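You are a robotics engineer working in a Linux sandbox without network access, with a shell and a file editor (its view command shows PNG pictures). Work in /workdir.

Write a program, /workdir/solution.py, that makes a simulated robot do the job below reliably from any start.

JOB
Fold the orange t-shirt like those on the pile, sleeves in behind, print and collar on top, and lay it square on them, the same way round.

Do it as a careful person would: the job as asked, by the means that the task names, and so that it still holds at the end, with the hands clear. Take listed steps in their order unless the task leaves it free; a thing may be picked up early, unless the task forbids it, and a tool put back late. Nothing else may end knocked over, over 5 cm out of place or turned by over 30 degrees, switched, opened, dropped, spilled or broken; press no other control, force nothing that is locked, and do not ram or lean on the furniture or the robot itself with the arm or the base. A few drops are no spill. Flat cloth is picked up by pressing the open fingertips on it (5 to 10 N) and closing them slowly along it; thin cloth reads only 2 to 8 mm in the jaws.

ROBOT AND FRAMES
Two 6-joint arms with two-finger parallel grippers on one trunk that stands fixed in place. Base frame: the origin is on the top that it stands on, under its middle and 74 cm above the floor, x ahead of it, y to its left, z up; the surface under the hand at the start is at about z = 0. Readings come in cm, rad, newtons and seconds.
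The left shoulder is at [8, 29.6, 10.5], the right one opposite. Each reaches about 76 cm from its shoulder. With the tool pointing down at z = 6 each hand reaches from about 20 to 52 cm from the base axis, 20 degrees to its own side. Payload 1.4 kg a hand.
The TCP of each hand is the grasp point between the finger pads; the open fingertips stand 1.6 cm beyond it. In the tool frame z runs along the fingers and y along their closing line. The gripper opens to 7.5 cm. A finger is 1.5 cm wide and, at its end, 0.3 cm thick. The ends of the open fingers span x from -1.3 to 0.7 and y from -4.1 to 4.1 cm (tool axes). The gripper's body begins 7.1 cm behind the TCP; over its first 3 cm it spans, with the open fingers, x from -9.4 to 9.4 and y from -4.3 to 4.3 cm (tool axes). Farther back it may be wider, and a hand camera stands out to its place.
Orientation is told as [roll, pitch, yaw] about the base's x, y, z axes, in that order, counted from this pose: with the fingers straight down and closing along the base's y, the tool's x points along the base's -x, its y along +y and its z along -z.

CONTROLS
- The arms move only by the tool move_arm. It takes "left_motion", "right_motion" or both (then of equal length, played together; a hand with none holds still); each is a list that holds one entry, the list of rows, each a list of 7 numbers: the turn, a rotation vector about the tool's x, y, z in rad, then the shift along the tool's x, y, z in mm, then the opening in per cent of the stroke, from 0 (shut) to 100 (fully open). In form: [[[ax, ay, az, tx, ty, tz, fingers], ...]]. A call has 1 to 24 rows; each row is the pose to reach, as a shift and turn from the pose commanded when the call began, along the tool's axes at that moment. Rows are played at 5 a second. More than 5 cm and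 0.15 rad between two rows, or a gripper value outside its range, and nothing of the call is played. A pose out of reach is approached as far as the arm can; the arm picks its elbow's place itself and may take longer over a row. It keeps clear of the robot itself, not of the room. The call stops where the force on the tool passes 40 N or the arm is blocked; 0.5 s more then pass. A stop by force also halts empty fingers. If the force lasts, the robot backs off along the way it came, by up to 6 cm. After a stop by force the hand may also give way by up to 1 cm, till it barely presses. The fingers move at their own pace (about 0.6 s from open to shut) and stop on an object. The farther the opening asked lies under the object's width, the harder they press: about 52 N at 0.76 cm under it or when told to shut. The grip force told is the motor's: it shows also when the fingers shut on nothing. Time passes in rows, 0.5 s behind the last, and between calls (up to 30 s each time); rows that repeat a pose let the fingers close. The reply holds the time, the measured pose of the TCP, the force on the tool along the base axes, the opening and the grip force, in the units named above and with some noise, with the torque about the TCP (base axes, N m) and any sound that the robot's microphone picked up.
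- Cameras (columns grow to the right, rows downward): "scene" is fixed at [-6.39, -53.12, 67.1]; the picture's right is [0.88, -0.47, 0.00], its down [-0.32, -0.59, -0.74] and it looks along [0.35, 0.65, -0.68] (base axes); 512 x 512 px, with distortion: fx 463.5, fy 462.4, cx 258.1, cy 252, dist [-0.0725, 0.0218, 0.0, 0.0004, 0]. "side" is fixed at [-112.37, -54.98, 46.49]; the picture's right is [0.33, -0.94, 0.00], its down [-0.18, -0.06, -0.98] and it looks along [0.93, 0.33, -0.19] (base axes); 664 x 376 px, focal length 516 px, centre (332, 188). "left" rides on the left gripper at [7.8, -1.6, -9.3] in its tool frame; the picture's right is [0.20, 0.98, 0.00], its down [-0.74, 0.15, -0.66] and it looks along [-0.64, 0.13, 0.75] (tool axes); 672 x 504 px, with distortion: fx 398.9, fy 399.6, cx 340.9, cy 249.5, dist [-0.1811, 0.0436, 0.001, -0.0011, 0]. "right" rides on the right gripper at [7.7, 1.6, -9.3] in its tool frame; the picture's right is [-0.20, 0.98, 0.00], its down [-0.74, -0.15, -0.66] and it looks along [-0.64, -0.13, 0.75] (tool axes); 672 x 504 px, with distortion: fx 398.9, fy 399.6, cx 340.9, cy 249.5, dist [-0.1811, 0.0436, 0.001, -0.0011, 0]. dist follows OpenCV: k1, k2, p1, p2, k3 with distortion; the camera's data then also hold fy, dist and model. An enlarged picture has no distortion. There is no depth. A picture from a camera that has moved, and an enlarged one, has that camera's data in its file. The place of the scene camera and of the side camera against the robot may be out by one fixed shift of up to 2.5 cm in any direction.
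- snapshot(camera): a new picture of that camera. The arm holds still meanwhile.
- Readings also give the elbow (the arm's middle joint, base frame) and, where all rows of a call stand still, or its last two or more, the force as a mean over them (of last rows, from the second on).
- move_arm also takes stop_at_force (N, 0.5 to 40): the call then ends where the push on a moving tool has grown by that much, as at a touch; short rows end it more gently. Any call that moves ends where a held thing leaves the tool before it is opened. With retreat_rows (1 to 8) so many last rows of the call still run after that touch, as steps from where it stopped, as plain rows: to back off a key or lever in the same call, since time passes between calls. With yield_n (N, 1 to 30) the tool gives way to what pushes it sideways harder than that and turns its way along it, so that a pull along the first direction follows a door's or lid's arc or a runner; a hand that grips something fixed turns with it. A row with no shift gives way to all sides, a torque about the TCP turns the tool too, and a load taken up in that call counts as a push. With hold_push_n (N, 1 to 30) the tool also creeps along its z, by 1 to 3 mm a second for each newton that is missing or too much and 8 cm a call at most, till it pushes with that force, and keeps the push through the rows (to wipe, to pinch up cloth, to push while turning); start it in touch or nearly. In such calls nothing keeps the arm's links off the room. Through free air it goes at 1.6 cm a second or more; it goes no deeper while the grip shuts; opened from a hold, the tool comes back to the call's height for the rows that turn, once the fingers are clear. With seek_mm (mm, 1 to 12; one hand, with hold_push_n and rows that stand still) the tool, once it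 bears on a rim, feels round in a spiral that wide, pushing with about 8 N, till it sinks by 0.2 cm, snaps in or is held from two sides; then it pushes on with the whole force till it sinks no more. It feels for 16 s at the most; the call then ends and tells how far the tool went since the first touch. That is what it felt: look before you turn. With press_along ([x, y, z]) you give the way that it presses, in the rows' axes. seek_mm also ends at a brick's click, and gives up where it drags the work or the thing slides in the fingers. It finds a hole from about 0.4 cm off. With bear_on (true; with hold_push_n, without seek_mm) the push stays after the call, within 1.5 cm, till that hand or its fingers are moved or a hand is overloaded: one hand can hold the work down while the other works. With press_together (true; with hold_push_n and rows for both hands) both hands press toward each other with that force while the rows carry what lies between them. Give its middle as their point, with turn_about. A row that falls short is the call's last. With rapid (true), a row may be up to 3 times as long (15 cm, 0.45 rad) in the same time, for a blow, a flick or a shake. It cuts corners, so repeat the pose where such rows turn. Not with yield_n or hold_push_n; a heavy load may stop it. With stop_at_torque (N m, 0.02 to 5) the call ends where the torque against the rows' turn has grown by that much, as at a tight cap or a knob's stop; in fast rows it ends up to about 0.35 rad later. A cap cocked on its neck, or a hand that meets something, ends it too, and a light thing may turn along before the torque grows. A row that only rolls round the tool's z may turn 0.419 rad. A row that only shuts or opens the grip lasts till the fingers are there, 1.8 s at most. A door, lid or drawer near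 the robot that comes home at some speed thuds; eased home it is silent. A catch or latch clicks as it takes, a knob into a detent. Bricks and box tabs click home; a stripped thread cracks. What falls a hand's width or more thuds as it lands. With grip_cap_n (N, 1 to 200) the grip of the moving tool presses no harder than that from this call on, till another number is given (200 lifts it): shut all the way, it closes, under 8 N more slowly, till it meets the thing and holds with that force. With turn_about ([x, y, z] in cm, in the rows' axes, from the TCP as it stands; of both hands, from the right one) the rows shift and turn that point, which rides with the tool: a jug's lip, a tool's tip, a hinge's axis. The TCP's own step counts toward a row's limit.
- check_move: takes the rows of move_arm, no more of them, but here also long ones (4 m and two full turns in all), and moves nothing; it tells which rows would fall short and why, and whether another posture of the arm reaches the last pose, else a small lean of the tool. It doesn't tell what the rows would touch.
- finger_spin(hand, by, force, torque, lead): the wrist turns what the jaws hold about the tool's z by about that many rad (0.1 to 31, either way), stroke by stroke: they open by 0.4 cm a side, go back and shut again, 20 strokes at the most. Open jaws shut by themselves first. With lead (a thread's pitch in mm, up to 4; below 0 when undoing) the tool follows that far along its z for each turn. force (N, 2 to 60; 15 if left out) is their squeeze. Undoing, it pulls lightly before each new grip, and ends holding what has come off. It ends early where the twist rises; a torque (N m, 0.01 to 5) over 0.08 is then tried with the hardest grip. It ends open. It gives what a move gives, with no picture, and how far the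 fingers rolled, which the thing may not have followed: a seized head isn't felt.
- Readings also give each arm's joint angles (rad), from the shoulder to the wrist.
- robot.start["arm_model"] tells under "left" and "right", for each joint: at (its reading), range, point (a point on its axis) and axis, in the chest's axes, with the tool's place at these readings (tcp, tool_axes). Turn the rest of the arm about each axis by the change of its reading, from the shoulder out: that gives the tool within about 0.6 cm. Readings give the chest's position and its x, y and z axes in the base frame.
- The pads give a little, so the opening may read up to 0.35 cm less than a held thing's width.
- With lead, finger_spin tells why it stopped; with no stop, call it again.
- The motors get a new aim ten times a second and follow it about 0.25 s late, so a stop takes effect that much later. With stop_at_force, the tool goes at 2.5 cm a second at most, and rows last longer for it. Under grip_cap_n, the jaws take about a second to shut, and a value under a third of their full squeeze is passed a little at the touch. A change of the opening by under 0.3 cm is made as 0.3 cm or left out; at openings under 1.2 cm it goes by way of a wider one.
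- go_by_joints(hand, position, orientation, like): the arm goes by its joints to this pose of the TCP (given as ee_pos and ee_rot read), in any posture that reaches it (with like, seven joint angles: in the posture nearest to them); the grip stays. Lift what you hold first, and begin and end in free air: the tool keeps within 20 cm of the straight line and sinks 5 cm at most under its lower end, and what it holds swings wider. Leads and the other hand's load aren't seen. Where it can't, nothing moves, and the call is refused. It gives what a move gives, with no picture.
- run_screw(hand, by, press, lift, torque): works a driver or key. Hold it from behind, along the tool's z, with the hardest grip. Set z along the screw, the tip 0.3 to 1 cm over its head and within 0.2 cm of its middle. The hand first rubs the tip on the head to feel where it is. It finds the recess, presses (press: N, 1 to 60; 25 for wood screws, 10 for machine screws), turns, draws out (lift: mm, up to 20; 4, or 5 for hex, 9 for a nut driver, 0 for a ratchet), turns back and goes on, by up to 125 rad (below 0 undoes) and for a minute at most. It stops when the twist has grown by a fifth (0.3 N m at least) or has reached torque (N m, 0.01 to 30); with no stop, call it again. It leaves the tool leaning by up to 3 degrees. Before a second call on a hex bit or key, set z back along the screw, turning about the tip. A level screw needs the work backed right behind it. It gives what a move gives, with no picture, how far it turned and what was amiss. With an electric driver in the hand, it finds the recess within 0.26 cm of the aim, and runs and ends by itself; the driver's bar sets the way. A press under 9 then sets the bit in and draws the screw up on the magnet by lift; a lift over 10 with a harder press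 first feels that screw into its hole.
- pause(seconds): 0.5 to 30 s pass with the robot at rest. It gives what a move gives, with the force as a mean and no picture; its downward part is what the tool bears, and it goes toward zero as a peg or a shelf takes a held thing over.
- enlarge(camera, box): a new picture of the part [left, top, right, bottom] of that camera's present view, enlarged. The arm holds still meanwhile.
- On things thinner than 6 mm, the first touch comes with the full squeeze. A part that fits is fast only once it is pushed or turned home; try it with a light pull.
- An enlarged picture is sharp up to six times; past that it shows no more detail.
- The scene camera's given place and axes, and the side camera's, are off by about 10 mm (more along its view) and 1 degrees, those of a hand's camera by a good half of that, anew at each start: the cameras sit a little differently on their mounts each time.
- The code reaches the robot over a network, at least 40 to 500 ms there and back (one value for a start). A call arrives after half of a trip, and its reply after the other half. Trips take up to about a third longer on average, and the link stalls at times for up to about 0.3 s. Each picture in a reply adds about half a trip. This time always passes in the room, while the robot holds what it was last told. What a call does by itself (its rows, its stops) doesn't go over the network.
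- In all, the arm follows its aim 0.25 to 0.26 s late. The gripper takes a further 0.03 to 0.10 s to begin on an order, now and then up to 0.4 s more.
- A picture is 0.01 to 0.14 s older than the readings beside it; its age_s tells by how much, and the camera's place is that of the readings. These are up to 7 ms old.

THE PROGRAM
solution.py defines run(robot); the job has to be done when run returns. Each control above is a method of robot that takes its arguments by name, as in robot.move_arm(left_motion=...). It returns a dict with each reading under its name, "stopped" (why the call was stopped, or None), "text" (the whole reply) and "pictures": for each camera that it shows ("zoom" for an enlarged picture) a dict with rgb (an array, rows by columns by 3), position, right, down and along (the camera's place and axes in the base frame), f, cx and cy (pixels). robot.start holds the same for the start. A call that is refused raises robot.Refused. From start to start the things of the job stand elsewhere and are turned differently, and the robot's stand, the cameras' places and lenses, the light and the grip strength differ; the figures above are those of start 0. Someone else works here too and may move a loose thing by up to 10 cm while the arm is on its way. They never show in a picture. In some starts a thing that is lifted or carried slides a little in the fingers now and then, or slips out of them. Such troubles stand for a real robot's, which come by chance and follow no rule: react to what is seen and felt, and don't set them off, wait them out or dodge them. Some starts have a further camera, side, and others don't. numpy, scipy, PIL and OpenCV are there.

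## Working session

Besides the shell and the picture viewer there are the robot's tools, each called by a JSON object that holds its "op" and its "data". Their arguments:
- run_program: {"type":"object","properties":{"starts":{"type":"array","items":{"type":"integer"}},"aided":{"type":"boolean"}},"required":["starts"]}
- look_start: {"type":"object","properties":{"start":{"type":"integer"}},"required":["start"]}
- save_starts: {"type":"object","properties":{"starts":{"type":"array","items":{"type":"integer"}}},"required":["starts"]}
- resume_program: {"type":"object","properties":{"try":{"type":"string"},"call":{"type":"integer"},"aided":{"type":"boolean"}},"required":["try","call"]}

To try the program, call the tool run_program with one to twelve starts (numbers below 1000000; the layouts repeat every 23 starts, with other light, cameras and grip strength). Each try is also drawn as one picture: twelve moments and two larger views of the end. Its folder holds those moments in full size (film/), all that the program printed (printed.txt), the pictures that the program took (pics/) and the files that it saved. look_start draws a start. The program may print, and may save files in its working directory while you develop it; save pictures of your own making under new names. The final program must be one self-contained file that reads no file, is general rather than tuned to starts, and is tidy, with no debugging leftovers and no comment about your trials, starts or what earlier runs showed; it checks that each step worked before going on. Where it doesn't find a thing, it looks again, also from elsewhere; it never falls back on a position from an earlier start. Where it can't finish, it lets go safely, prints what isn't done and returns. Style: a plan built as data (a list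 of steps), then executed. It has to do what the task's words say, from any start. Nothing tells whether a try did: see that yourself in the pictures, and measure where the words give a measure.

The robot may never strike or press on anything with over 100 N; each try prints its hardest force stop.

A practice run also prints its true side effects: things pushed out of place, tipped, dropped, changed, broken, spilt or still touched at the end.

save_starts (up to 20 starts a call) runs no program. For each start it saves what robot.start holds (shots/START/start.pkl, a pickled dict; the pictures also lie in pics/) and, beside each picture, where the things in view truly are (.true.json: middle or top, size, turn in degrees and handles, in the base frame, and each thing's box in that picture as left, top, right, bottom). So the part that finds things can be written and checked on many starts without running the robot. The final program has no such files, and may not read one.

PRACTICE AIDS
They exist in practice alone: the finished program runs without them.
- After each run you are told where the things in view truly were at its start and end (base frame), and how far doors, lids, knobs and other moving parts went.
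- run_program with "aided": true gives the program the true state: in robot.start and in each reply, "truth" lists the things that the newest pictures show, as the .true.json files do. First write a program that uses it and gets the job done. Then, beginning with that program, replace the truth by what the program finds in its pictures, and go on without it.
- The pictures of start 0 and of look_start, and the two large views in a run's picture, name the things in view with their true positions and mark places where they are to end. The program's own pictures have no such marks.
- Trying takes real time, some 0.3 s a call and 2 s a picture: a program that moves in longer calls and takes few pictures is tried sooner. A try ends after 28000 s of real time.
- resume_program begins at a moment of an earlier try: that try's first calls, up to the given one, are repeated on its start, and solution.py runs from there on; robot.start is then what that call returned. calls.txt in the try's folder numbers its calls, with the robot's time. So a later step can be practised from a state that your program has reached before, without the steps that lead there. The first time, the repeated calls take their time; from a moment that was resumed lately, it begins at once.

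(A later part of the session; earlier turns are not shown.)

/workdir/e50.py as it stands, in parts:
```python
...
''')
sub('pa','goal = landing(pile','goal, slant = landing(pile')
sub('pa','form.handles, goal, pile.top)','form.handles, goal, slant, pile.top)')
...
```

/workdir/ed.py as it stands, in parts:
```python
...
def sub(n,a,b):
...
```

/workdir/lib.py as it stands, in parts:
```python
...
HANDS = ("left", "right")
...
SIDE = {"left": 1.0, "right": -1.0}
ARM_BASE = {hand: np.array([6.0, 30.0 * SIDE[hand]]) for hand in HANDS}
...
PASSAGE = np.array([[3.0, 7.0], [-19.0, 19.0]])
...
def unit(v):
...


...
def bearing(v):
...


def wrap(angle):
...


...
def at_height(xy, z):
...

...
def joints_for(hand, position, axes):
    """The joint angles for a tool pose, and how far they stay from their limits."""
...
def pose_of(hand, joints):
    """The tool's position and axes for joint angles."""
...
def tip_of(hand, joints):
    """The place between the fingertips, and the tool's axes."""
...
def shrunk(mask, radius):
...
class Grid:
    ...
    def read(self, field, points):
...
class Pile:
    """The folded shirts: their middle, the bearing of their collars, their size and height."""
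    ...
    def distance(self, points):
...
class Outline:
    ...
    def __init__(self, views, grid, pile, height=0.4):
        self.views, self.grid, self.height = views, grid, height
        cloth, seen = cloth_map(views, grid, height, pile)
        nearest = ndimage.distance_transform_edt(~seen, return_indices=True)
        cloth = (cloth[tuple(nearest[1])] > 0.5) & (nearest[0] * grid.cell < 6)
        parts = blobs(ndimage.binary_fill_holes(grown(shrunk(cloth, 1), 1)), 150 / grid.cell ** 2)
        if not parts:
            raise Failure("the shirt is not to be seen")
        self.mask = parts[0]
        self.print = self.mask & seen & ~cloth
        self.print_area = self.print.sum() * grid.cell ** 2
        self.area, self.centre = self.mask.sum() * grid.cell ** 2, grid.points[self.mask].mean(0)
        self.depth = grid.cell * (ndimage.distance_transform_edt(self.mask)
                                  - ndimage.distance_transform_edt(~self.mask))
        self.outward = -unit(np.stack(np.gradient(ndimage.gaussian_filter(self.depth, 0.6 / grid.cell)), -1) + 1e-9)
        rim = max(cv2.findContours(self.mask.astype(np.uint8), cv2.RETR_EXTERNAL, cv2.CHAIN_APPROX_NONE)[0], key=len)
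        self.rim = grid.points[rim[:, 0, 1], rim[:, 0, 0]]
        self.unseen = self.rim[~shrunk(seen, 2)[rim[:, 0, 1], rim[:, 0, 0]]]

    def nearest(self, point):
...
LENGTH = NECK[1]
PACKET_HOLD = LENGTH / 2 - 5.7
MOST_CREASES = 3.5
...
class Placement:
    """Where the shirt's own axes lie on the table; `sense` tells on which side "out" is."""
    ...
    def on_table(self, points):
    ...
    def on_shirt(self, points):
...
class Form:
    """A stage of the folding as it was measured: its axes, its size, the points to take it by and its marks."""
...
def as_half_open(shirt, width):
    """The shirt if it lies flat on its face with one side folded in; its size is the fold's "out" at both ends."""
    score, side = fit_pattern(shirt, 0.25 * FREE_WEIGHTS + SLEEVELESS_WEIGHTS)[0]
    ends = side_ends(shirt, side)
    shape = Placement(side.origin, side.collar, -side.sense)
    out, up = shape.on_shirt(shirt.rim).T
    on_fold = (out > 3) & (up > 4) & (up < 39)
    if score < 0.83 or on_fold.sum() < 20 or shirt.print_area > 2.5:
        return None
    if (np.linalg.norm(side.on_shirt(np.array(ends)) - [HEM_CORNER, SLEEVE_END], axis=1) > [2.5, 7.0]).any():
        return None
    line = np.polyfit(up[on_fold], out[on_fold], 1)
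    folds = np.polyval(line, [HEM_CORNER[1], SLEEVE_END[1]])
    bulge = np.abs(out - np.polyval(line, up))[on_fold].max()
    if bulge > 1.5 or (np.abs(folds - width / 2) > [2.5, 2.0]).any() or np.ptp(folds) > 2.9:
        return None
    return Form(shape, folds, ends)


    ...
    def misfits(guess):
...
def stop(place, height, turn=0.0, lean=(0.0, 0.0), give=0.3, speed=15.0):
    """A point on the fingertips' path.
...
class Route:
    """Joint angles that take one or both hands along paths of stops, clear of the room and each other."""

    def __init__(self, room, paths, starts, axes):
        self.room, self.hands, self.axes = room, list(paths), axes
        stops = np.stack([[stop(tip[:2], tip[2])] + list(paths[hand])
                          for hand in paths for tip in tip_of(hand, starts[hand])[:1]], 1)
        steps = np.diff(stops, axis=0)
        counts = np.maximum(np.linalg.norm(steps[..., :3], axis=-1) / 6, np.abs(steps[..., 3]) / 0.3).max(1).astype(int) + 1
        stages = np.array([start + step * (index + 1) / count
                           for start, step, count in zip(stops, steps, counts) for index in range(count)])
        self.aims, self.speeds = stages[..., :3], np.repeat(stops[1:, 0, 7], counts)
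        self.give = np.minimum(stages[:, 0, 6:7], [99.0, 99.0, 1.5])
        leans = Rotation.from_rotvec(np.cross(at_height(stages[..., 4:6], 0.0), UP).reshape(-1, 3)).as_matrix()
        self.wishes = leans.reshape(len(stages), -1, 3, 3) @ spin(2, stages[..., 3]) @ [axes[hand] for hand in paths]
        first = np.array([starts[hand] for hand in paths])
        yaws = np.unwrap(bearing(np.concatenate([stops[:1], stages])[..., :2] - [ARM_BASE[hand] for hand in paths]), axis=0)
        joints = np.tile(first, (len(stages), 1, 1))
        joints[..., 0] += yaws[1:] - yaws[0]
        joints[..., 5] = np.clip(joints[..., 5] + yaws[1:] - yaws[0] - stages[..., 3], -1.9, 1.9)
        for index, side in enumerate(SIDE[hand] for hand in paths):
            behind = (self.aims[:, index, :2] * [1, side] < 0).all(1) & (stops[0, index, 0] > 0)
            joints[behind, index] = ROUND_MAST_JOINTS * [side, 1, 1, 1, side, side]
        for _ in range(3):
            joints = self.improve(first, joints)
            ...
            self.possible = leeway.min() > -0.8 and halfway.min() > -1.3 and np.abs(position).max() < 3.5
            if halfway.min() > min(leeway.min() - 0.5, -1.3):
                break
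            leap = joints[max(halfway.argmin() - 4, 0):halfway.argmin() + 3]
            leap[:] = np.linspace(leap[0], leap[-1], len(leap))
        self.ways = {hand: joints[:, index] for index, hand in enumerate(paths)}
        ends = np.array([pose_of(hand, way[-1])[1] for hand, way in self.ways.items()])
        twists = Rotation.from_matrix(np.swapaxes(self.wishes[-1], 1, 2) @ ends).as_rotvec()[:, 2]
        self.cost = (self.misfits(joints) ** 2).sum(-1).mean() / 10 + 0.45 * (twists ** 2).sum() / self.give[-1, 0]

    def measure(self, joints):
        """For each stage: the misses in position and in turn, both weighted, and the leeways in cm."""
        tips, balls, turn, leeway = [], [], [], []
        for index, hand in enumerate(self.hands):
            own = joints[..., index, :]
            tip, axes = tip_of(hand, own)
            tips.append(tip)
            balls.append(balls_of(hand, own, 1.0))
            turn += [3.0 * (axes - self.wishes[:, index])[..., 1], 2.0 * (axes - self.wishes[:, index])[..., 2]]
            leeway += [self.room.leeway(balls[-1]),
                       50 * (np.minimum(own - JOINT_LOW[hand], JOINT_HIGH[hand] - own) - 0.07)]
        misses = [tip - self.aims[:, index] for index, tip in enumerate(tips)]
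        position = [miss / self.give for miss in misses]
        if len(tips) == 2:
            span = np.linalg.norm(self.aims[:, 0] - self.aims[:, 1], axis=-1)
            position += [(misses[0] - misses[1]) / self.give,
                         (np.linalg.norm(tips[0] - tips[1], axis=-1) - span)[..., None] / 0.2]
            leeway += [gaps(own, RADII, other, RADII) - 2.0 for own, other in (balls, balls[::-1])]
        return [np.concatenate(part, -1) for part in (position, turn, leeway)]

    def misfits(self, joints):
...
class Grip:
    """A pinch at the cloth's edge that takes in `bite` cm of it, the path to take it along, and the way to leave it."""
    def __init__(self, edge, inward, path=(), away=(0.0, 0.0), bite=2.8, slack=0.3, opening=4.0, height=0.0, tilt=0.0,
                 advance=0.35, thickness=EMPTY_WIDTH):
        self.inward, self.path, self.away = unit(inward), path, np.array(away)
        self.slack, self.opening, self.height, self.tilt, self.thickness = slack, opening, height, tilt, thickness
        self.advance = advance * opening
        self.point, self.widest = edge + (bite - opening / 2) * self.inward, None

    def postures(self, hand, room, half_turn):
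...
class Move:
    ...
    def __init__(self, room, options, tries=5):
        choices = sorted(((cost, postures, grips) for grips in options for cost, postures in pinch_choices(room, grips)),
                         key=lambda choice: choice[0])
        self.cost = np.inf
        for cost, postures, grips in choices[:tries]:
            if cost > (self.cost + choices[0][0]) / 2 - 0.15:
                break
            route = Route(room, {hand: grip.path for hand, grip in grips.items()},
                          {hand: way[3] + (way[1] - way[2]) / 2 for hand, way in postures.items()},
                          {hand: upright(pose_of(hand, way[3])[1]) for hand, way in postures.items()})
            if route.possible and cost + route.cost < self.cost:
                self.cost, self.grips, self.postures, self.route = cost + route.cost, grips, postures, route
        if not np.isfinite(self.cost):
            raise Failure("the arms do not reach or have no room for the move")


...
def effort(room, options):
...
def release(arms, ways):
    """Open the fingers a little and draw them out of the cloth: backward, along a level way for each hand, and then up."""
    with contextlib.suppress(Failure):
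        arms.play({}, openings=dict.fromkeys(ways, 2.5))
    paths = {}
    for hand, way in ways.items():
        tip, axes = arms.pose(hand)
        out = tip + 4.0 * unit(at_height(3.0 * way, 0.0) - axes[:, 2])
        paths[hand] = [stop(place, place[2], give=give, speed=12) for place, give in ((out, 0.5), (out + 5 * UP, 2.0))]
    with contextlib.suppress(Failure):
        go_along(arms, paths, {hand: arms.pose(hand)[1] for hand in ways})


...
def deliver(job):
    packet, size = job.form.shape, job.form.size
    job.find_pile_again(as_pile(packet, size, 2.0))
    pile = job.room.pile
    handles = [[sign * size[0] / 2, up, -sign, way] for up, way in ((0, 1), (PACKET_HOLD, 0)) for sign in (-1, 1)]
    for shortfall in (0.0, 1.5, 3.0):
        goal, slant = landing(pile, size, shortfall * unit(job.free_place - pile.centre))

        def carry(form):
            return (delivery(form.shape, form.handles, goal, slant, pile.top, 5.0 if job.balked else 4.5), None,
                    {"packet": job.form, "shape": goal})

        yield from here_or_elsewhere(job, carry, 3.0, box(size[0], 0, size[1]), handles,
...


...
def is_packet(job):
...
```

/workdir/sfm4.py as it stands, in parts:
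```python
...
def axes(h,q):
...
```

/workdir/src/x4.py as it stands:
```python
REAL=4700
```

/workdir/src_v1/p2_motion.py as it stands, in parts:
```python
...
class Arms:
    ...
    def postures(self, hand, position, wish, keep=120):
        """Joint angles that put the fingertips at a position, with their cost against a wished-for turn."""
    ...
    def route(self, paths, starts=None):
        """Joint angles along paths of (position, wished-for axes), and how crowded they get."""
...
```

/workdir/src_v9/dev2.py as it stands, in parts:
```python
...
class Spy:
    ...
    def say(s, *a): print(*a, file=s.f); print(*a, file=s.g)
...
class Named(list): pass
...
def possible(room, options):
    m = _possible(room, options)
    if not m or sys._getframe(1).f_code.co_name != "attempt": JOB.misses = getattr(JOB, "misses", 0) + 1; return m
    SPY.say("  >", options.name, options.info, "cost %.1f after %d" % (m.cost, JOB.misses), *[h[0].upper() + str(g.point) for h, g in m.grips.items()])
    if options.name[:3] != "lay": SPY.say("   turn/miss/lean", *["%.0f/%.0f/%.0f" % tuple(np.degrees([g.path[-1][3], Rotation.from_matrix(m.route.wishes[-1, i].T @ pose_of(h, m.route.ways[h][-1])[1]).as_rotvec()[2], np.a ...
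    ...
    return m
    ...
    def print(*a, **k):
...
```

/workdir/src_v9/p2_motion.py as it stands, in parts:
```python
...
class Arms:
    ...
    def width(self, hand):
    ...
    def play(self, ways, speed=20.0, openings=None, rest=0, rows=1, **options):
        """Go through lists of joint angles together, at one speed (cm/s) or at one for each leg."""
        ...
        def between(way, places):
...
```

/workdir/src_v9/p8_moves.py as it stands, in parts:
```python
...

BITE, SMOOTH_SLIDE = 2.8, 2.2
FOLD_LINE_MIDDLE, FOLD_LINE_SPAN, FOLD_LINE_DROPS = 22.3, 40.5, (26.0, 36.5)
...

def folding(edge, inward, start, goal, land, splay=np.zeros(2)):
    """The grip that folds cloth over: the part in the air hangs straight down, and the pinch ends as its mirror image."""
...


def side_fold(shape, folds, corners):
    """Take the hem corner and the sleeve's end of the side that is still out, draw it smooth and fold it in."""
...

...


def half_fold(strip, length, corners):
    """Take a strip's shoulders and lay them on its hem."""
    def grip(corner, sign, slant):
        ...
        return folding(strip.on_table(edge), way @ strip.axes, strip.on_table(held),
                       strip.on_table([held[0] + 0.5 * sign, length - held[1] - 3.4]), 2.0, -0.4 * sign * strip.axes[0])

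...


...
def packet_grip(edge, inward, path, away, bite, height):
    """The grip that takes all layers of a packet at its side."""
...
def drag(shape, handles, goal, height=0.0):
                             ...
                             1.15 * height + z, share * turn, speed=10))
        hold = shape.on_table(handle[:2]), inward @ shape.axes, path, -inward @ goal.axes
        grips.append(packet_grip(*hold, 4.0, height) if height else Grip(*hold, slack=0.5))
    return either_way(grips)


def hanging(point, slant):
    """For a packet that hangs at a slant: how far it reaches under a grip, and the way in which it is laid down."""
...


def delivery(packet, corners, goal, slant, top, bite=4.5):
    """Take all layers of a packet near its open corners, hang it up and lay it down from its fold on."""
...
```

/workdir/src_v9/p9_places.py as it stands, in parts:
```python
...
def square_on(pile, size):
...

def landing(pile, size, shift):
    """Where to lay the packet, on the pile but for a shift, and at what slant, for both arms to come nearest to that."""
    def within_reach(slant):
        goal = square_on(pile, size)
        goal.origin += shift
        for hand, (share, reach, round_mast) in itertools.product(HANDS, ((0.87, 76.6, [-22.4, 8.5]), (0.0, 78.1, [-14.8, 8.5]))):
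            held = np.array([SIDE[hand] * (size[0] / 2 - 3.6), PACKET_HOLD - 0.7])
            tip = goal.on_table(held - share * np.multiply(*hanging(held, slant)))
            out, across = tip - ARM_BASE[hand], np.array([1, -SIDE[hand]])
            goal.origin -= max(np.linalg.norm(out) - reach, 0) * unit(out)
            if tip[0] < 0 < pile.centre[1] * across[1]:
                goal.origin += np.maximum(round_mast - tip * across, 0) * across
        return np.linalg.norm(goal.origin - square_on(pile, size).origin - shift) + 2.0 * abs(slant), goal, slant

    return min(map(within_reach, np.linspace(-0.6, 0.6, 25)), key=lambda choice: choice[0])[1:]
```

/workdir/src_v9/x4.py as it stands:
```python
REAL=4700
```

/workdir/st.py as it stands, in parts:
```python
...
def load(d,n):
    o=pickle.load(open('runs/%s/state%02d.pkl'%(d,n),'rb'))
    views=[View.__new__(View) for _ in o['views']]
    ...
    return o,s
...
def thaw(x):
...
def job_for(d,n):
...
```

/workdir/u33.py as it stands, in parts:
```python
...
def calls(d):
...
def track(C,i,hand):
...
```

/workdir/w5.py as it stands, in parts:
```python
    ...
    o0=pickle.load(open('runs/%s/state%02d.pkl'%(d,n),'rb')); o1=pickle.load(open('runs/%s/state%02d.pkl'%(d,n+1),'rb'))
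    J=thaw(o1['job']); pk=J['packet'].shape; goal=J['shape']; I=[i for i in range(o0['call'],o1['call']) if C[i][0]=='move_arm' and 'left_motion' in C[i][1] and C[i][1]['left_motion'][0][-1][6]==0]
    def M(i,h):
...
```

View /workdir/v/m.png

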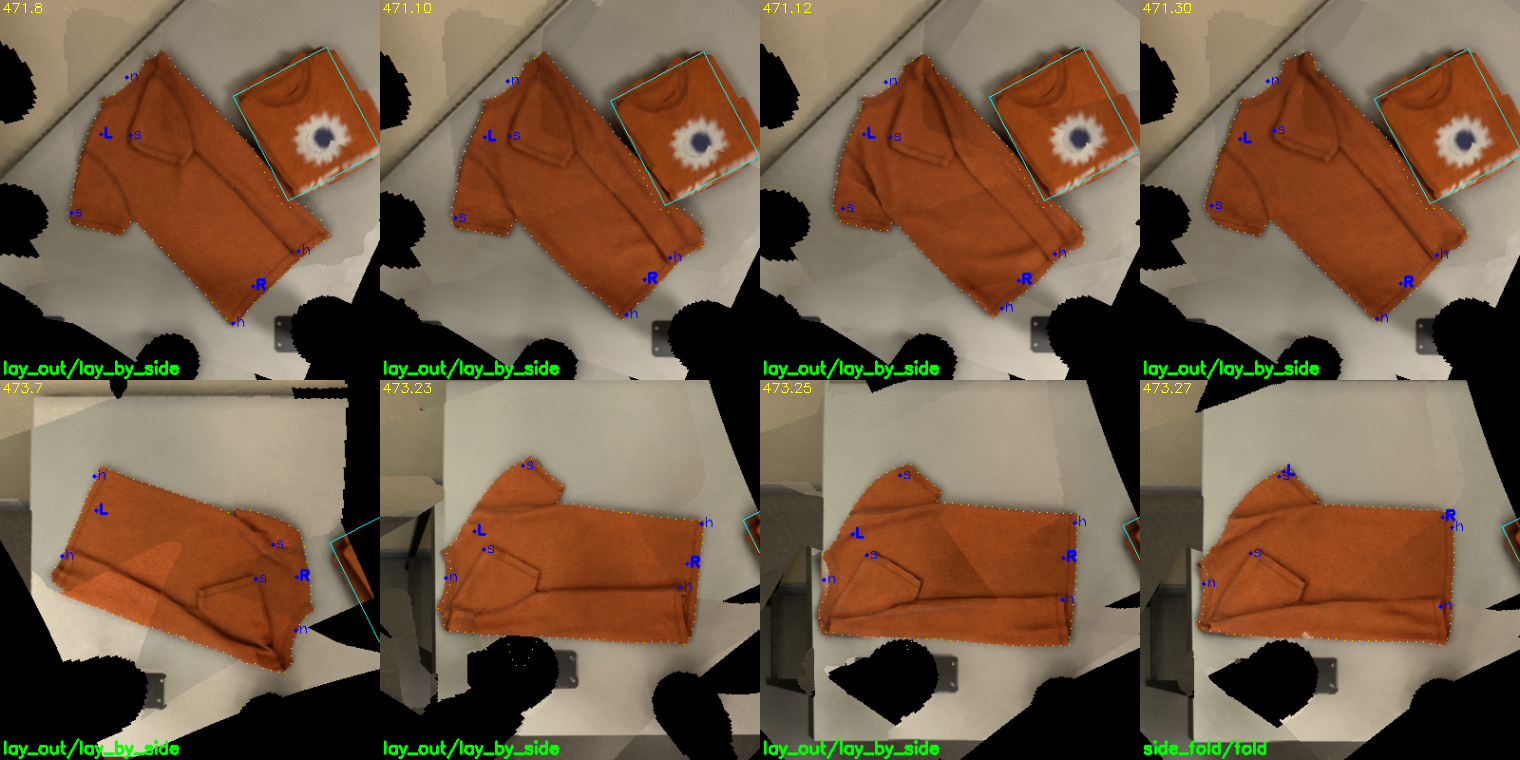

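```bash
cd /workdir && export OMP_NUM_THREADS=1; cat > w9.py <<'E'
from st import *
from u33 import calls,track
import sys
for a in sys.argv[1:]:
    d,n=a.split(':'); n=int(n); d=d.replace('_','_start'); C=calls(d)
    o1=pickle.load(open('runs/%s/state%02d.pkl'%(d,n+1),'rb')); f0='runs/%s/state%02d.pkl'%(d,n); c0=pickle.load(open(f0,'rb'))['call'] if os.path.exists(f0) else 0
    J=thaw(o1['job']); pk=J['packet'].shape; goal=J['shape']; I=[i for i in range(c0,o1['call']) if C[i][0]=='move_arm' and 'left_motion' in C[i][1] and C[i][1]['left_motion'][0][-1][6]==0]
    o=a; c=goal.on_shirt(np.array(o1['truth']['corners'])); c=c[np.argsort(c[:,1])[:2]]; c=c[np.argsort(-c[:,0])]
    q=o1['piles'][0]; c=c+(np.array(o1['pile'][0])-q['centre'][:2])@goal.axes.T
    for h,k in zip(HANDS,c):
        P,A=[np.concatenate(x) for x in zip(*[track(C,i,h) for i in I])]; P,A=tip_of(h,joints_for(h,P-1.6*A[:,:,2],A)[0]+o1['arms']['misread'][h])
        j=np.nonzero(P[:,2]>20.5)[0][-1]; R=A[j]@A[8].T; r=R@at_height(pk.axes[1],0.)
        o+=' | %s at %s r %s corner-hand %s'%(h[0],goal.on_shirt(P[j]),np.r_[r[:2]@goal.axes.T,r[2]],k-goal.on_shirt(P[j]))
    print(re.sub(r'\[ +','[',re.sub(' +',' ',o)))
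E
python3 w9.py 042_415:12 042_416:17 042_418:17 042_424:27 043_463:13 043_465:11 043_466:9 043_469:10 043_472:14 043_474:13 043_477:15 043_478:10 043_481:10 043_482:41
```

```text
042_415:12 | l at [9.3 3.6] r [-0.1 0.5 -0.9] corner-hand [2.7 -0.1] | r at [-6.9 3. ] r [-0.1 0.9 -0.5] corner-hand [-2. -3.5]
042_416:17 | l at [6.1 2.4] r [-0.8 -0.1 0.6] corner-hand [4.3 0. ] | r at [-5.7 2.9] r [-0.1 0.9 0.5] corner-hand [-2.8 -4.8]
042_418:17 | l at [6.3 2.5] r [-0.6 -0. 0.8] corner-hand [3.6 -0.7] | r at [-6.7 2. ] r [-0.1 0.9 0.5] corner-hand [-2.9 -3. ]
042_424:27 | l at [6. 2.8] r [0.1 0.9 0.5] corner-hand [0.9 -5.2] | r at [-5.3 4. ] r [-0.1 1. 0.2] corner-hand [-6.8 -4. ]
043_463:13 | l at [6.6 3.3] r [-0.6 0.3 -0.8] corner-hand [3.9 -0.4] | r at [-8.1 1.7] r [-0.2 0.8 0.5] corner-hand [-1.1 -2.1]
043_465:11 | l at [5.8 2.9] r [-0.3 0.9 -0.2] corner-hand [5.9 0.1] | r at [-7.1 2. ] r [-0.1 1. 0.2] corner-hand [-1.6 -2.2]
043_466:9 | l at [14.1 3.6] r [-0.8 0.6 -0.1] corner-hand [-0.6 0.8] | r at [-1.8 4.7] r [-0.3 0.9 0.2] corner-hand [-3.8 -5.5]
043_469:10 | l at [16.4 5.2] r [-0.8 0.6 0.3] corner-hand [-2.6 -1. ] | r at [-2.1 9.1] r [-0.4 0.9 -0. ] corner-hand [-3.8 -8. ]
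043_472:14 | l at [7.2 2.5] r [0.1 0.3 -0.9] corner-hand [-0.6 -2.1] | r at [-7. 1.9] r [0.1 0.6 -0.8] corner-hand [-4.9 1.8]
043_474:13 | l at [6. 2.3] r [-0.5 0.8 -0.2] corner-hand [5.1 -1.4] | r at [-6. 2.7] r [-0.1 0.9 0.5] corner-hand [-1.7 -2.6]
043_477:15 | l at [15.2 6.6] r [-0.6 0.8 0.1] corner-hand [-5.1 -6. ] | r at [-3.5 3.7] r [-0.2 0.9 0.4] corner-hand [-6.2 -1.6]
043_478:10 | l at [10. 4.5] r [-1. 0.1 -0.1] corner-hand [1.5 -2.6] | r at [-0.8 2.9] r [-0.3 0.9 0.1] corner-hand [-5.3 -3.6]
043_481:10 | l at [3.7 3.6] r [0.1 0.6 -0.8] corner-hand [0.5 -4.6] | r at [-9.6 1.8] r [0.3 0.7 -0.7] corner-hand [-4. 2.9]
043_482:41 | l at [7.9 2.3] r [-0.6 0.2 -0.8] corner-hand [3.6 0.7] | r at [-7.2 2. ] r [-0.1 0.9 0.4] corner-hand [-2.1 -1.6]
```

```bash
cd /workdir && export OMP_NUM_THREADS=1; cat ed.py; sed -n 1,74p src/p2_motion.py; cat > e52.py <<'E'
from ed import *
# grain of stiff packets
sub('p7','''    """Joint angles that take one or both hands along paths of stops, clear of the room and each other."""

    def __init__(self, room, paths, starts, axes):''','''    """Joint angles that take one or both hands along paths of stops, clear of the room and each other.

    The `grain` is a direction in a stiff thing that they hold, which above all should turn as the stops say."""

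    def __init__(self, room, paths, starts, axes, grain=np.zeros(3)):''')
sub('p7','''        first = np.array([starts[hand] for hand in paths])
''','''        self.grains = [(grain @ pose_of(hand, starts[hand])[1], grain @ axes[hand]) for hand in paths]
        first = np.array([starts[hand] for hand in paths])
''')
sub('p7','''        self.cost = (self.misfits(joints) ** 2).sum(-1).mean() / 10 + 0.45 * (twists ** 2).sum() / self.give[-1, 0]
''','''        wrung = np.array([end @ held - wish @ level for end, wish, (held, level) in zip(ends, self.wishes[-1], self.grains)])
        self.cost = ((self.misfits(joints) ** 2).sum(-1).mean() / 10 + 0.45 * (twists ** 2).sum() / self.give[-1, 0]
                     + 2.0 * (wrung ** 2).sum())
''')
sub('p7','''            own = joints[..., index, :]
''','''            own, wishes, (held, level) = joints[..., index, :], self.wishes[:, index], self.grains[index]
''')
sub('p7','''[3.0 * (axes - self.wishes[:, index])[..., 1], 2.0 * (axes - self.wishes[:, index])[..., 2]]''','''[3.0 * (axes - wishes)[..., 1], 2.0 * (axes - wishes)[..., 2], 5.0 * (axes @ held - wishes @ level)]''')
sub('p7','''        self.point, self.widest = edge + (bite - opening / 2) * self.inward, None
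''','''        self.point, self.widest, self.grain = edge + (bite - opening / 2) * self.inward, None, np.zeros(3)
''')
sub('p7','''way[3])[1]) for hand, way in postures.items()})''','''way[3])[1]) for hand, way in postures.items()},
                          next(iter(grips.values())).grain)''')
sub('p7','''        arms.play({}, openings=dict.fromkeys(ways, 2.5))''','''        arms.play({}, openings={hand: np.clip(4.5 * arms.width(hand), 2.5, 4.2) for hand in ways})''')
# low half fold
between('p8','def folding(','def side_fold','''def folding(edge, inward, start, goal, land, splay=np.zeros(2), highest=99.0):
    """The grip that folds cloth over without pulling at the rest of it; the pinch ends as its mirror image."""
    back, top = unit(start - goal), min(0.425 * (np.linalg.norm(start - goal) + land), highest)
    turn, behind = -2 * wrap(bearing(inward) - bearing(-back)), inward - 2 * (inward @ back) * back
    return Grip(edge, inward, [stop(start, 2.5, speed=10),
                               stop(start - top * back, top, 0.35 * turn, splay, 0.9, 16),
                               stop(goal + (top - land) * back, top, 0.65 * turn, splay + 0.2 * behind, 0.5, 12),
                               stop(goal, land, turn, splay + 0.45 * behind, 0.3, 12)], -behind)


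''')
sub('p8','''length - held[1] - 3.4]), 2.0, -0.4 * sign * strip.axes[0])''','''length - held[1] - 2.5]), 2.0, -0.4 * sign * strip.axes[0],
                       HALF_FOLD_HEIGHT)''')
sub('p8','''    """Take a strip's shoulders and lay them on its hem."""''','''    """Take a strip's shoulders and lay them on its hem, by a way so low that the sleeves cannot swing out."""''')
sub('p8','BITE, SMOOTH_SLIDE = 2.8, 2.2','BITE, SMOOTH_SLIDE, HALF_FOLD_HEIGHT = 2.8, 2.2, 8.0')
sub('p6','LENGTH / 2 - 5.7','LENGTH / 2 - 4.9')
s=open('src/p8_moves.py').read(); s=s[:s.index('def hanging(')]+'''def delivery(packet, corners, goal, top, bite):
    """Take all layers of a packet near its open corners, hang it up and lay it down from its fold on."""
    turn, grips = wrap(goal.collar - packet.collar), {}
    for hand, corner in zip(HANDS, corners):
        inward = unit(np.array([-SIDE[hand], -0.2]))
        (out, hang), splay = packet.on_shirt(corner) + (bite - 1.0) * inward, -0.4 * SIDE[hand]
        path = [stop(packet.on_table([out, share * hang]), z, 0, [splay, lean] @ packet.axes, give, 12)
                for share, z, lean, give in ((0.9, 0.4 * hang, 0.1, 1), (0.6, 0.85 * hang, 0.3, 2), (0.4, hang + 5, 0.4, 4))]
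        for middle in (PASSAGE * [1, np.sign(goal.origin[1])] if goal.origin[0] < PASSAGE[1, 0]
                       else [(packet.on_table([0, 0.4 * hang]) + goal.origin) / 2]):
            halfway = Placement(middle, packet.collar + turn / 2, packet.sense)
            path.append(stop(halfway.on_table([out, 0]), top + hang + 5, turn / 2, [splay, 0.4] @ halfway.axes, 6, 16))
        path += [stop(goal.on_table([out, up]), top + z, turn, [splay, lean] @ goal.axes, give, speed)
                 for up, z, lean, give, speed in (
                     (1.0, hang + 4, 0.4, 2, 16), (2.5, hang - 1, 0.4, 0.6, 7), (0.55 * hang, 0.65 * hang, 0.4, 0.6, 10),
                     (0.9 * hang, 0.35 * hang, 0.4, 0.6, 10), (hang + 1.0, 3.0, 0.3, 0.5, 8), (hang + 0.8, 1.2, 0.2, 0.5, 8))]
        grips[hand] = packet_grip(corner, inward @ packet.axes, path, -inward @ goal.axes, bite, 0.0)
        grips[hand].grain = at_height(packet.axes[1], 0.0)
    return [grips]
'''; open('src/p8_moves.py','w').write(s)
sub('p8','''path, -inward @ goal.axes
''','''path, -(0.3 if height else 1.0) * inward @ goal.axes
''')
s=open('src/p9_places.py').read(); s=s[:s.index('def landing(')]+'''def landing(pile, size, shift):
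    """Where to lay the packet: on the pile but for a shift, or as near to that as both arms come."""
    def within_reach(turn):
        goal = square_on(Pile(pile.centre + shift, pile.collar + turn, pile.size, pile.top), size)
        wished = goal.origin.copy()
        for hand, (up, reach, round_mast) in itertools.product(HANDS, ((2.3, 76.3, [-22.4, 8.5]), (PACKET_HOLD, 77.5, [-14.8, 8.5]))):
            tip = goal.on_table([SIDE[hand] * (size[0] / 2 - 3.7), up])
            out, across = tip - ARM_BASE[hand], np.array([1, -SIDE[hand]])
            goal.origin -= max(np.linalg.norm(out) - reach, 0) * unit(out)
            if tip[0] < 0 < pile.centre[1] * across[1]:
                goal.origin += np.maximum(round_mast - tip * across, 0) * across
        return ((goal.origin - wished) ** 2).sum() + 130.0 * turn ** 2, goal

    return min(map(within_reach, np.linspace(-0.5, 0.5, 41)), key=lambda choice: choice[0])[1]
'''; open('src/p9_places.py','w').write(s)
sub('pa','goal, slant = landing(','goal = landing(')
sub('pa','''            return (delivery(form.shape, form.handles, goal, slant, pile.top, 5.0 if job.balked else 4.5), None,''','''            return (delivery(form.shape, form.handles, goal, pile.top, 5.2 if job.balked else 4.8), None,''')
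sub('pa','''[[sign * size[0] / 2, up, -sign, way] for up, way in ((0, 1), (PACKET_HOLD, 0)) for sign in (-1, 1)]''','''[[sign * (size[0] / 2 - 0.8 * way), up, -sign, way] for up, way in ((0, 2), (PACKET_HOLD, 0)) for sign in (-1, 1)]''')
# rim that is really seen
sub('p5','''        self.unseen = self.rim[~shrunk(seen, 2)[rim[:, 0, 1], rim[:, 0, 0]]]
''','''        shown = shrunk(seen, 2)[rim[:, 0, 1], rim[:, 0, 0]]
        self.unseen, self.free_rim = self.rim[~shown], self.rim[shown & (not pile or pile.distance(self.rim) > 2.5)]
''')
sub('p6','out, up = shape.on_shirt(shirt.rim).T','out, up = shape.on_shirt(shirt.free_rim).T')
E
python3 e52.py; ./build.sh src/dev2.py src/x4.py; cat > w10.py <<'E'
# replan recorded deliveries
from st import *
import sys,time,lib
def show(m,pk,goal):
    o='cost %.1f'%m.cost
    for i,h in enumerate(m.grips):
        A0=pose_of(h,m.postures[h][3])[1]; P,A=tip_of(h,m.route.ways[h]); r=A@A0.T@at_height(pk.axes[1],0.); r=np.c_[r[:,:2]@goal.axes.T,r[:,2]]; j=np.nonzero(P[:,2]>20)[0][-1]
        e=np.linalg.norm(P-m.route.aims[:,i],axis=1)
        o+=' | lean %.0f td %s e%.1f end %s e%.1f'%(np.degrees(np.arcsin(A0[:2,2]@pk.axes[1])),r[j],e[j],r[-1],e[-1])
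    return re.sub(r'\[ +','[',re.sub(' +',' ',o))
for a in sys.argv[1:]:
    d,n=a.split(':'); d=d.replace('_','_start'); job=job_for(d,int(n)); job.tries=0; job.find_pile_again=lambda *a:0; job.form=is_packet(job); job.balked=[]
    if not job.form: print(a,'no packet'); continue
    for rep in range(4):
        t=time.time(); f=job.form
        for opt,_,known in deliver(job):
            m=possible(job.room,opt)
            if m: break
        else: print(a,'NO MOVE'); break
        g=known['shape']; p=job.room.pile
        if 'packet' in known: print(a,p.axes@(g.on_table([0,f.size[1]/2])-p.centre),'%.0f'%np.degrees(wrap(g.collar-p.collar)),show(m,f.shape,g),'%.0fs'%(time.time()-t)); break
        g0=landing(p,f.size,np.zeros(2)); print(a,' slide %.1f'%effort(job.room,delivery(f.shape,f.handles,g0,4.,4.8)),f.shape.origin,'%.0f'%np.degrees(wrap(f.shape.collar)),g.origin,'%.0f'%np.degrees(wrap(g.collar)),'%.0fs'%(time.time()-t))
        job.form=Form(g,f.size,g.on_table(f.shape.on_shirt(np.array(f.handles)))); job.shirt.rim=g.on_table(f.shape.on_shirt(job.shirt.rim)); job.tries+=1
E
(python3 w10.py 042_415:10 042_416:16 042_418:16 042_424:24 043_463:12 043_465:10 043_466:9 > /tmp/a.txt &  python3 w10.py 043_469:10 043_472:12 043_474:11 043_477:14 043_478:9 043_481:9 043_482:41 > /tmp/b.txt; wait); cat /tmp/a.txt /tmp/b.txt
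```

```text
import glob
def F(n): return glob.glob('/workdir/src/%s*.py'%n)[0]
def sub(n,a,b):
    f=F(n); s=open(f).read(); assert a in s,(f,a); open(f,'w').write(s.replace(a,b))
def between(n,a,b,new):
    f=F(n); s=open(f).read(); i=s.index(a); j=s.index(b,i) if b else len(s); open(f,'w').write(s[:i]+new+s[j:])


# ---------------------------------------------------------------- moving

class Failure(Exception):
    """A step did not work."""


class NoWay(Failure):
    """The arms cannot get somewhere, and have not moved."""


class Slip(Failure):
    """Cloth has slid out from between the fingers."""


class Room:
    """What the arms have to keep clear of: the table, the wall and the pile."""

    def __init__(self):
        self.walls = []
        self.edges = []
        self.pile = None

    def wall_distance(self, points):
        distance = np.full(np.shape(points)[:-1], 99.0)
        for normal, offset in self.walls:
            distance = np.minimum(distance, offset - points[..., :2] @ normal)
        return distance

    def clearance(self, points):
        """How far points on the table are from the wall, the edges and what stands on it."""
        distances = [self.wall_distance(points), np.linalg.norm(points, axis=-1) - 5.5]
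        distances += [offset + 2.0 - points @ normal for normal, offset in self.edges]
        distances += [np.linalg.norm(points - base, axis=-1) - 5.0 for base in ARM_BASE.values()]
        if self.pile:
            distances.append(self.pile.distance(points) - 1.0)
        return np.minimum.reduce(distances)

    def overlap(self, points):
        """The cost of cloth that lies on these points, for reaching near or into things."""
        excess = np.maximum(3.0 - self.clearance(points), 0) ** 2
        return 0.5 * excess.max(-1) + excess.mean(-1)

    def strain(self, hand, points, heights=0.0):
        """The cost of points that lie outside a hand's easy reach; at no height, for a pinch."""
        out = points - ARM_BASE[hand]
        reach = np.linalg.norm(out, axis=-1)
        near, far = (np.interp(heights, [0, 1, 28, 50, 62], limits) for limits in ([18, 14, 20, 24, 26], [50, 70, 72, 66, 56]))
        share = np.clip(-out @ ARM_BASE[hand] / (reach ** 2 + 1), 0, 1)
        excesses = [near - reach, reach - far, 8 - self.wall_distance(points),
                    11 - np.linalg.norm(ARM_BASE[hand] + share[..., None] * out, axis=-1),
                    22 - np.linalg.norm(points - ARM_BASE[OTHER[hand]], axis=-1), 4 - points[..., 0] - 0.5 * np.abs(points[..., 1]),
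                    6 - self.pile.distance(points) - 3 * np.array(heights)]
        excesses += [3 - offset + points @ normal - 3 * np.array(heights) for normal, offset in self.edges]
        return sum(soft_excess(excess, 1.5) ** 2 for excess in excesses) / 3

    def awkwardness(self, left, right, heights=0.0):
        """The strain on both hands, and how near the arms come to crossing, summed along two tracks."""
        apart = np.maximum(cross(unit(right - ARM_BASE["right"]), left - right),
                           cross(unit(left - ARM_BASE["left"]), left - right))
        return (self.strain("left", left, heights) + self.strain("right", right, heights)
                + soft_excess(11 - apart, 1.5) ** 2 / 3).sum(-1)

    def leeway(self, balls, floor=-9.0):
        """By how many cm the parts of an arm could still come nearer to things."""
        hand, fingers = slice(0, len(HAND_BALLS)), 4
        heights, beside = balls[..., 2] - RADII, self.pile.distance(balls[..., :2]) if self.pile else 99.0
        top = self.pile.top if self.pile else 0.0
        off_pile = np.maximum(beside - RADII - 1.5, heights - top + 1.5)
        heights = heights - top * np.clip(1.5 - beside / RADII, 0, 1)
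        outward = unit(balls[..., -2, :2] - balls[..., -1, :2])
        other_shoulder = balls[..., -1:, :] * [1, -1, 1] + np.outer([5.0, 13.0], UP)
        return np.concatenate([
Still running in the background as job /tmp/bash_jobs.1000/5a5a8d96740a (pid 16825).
```

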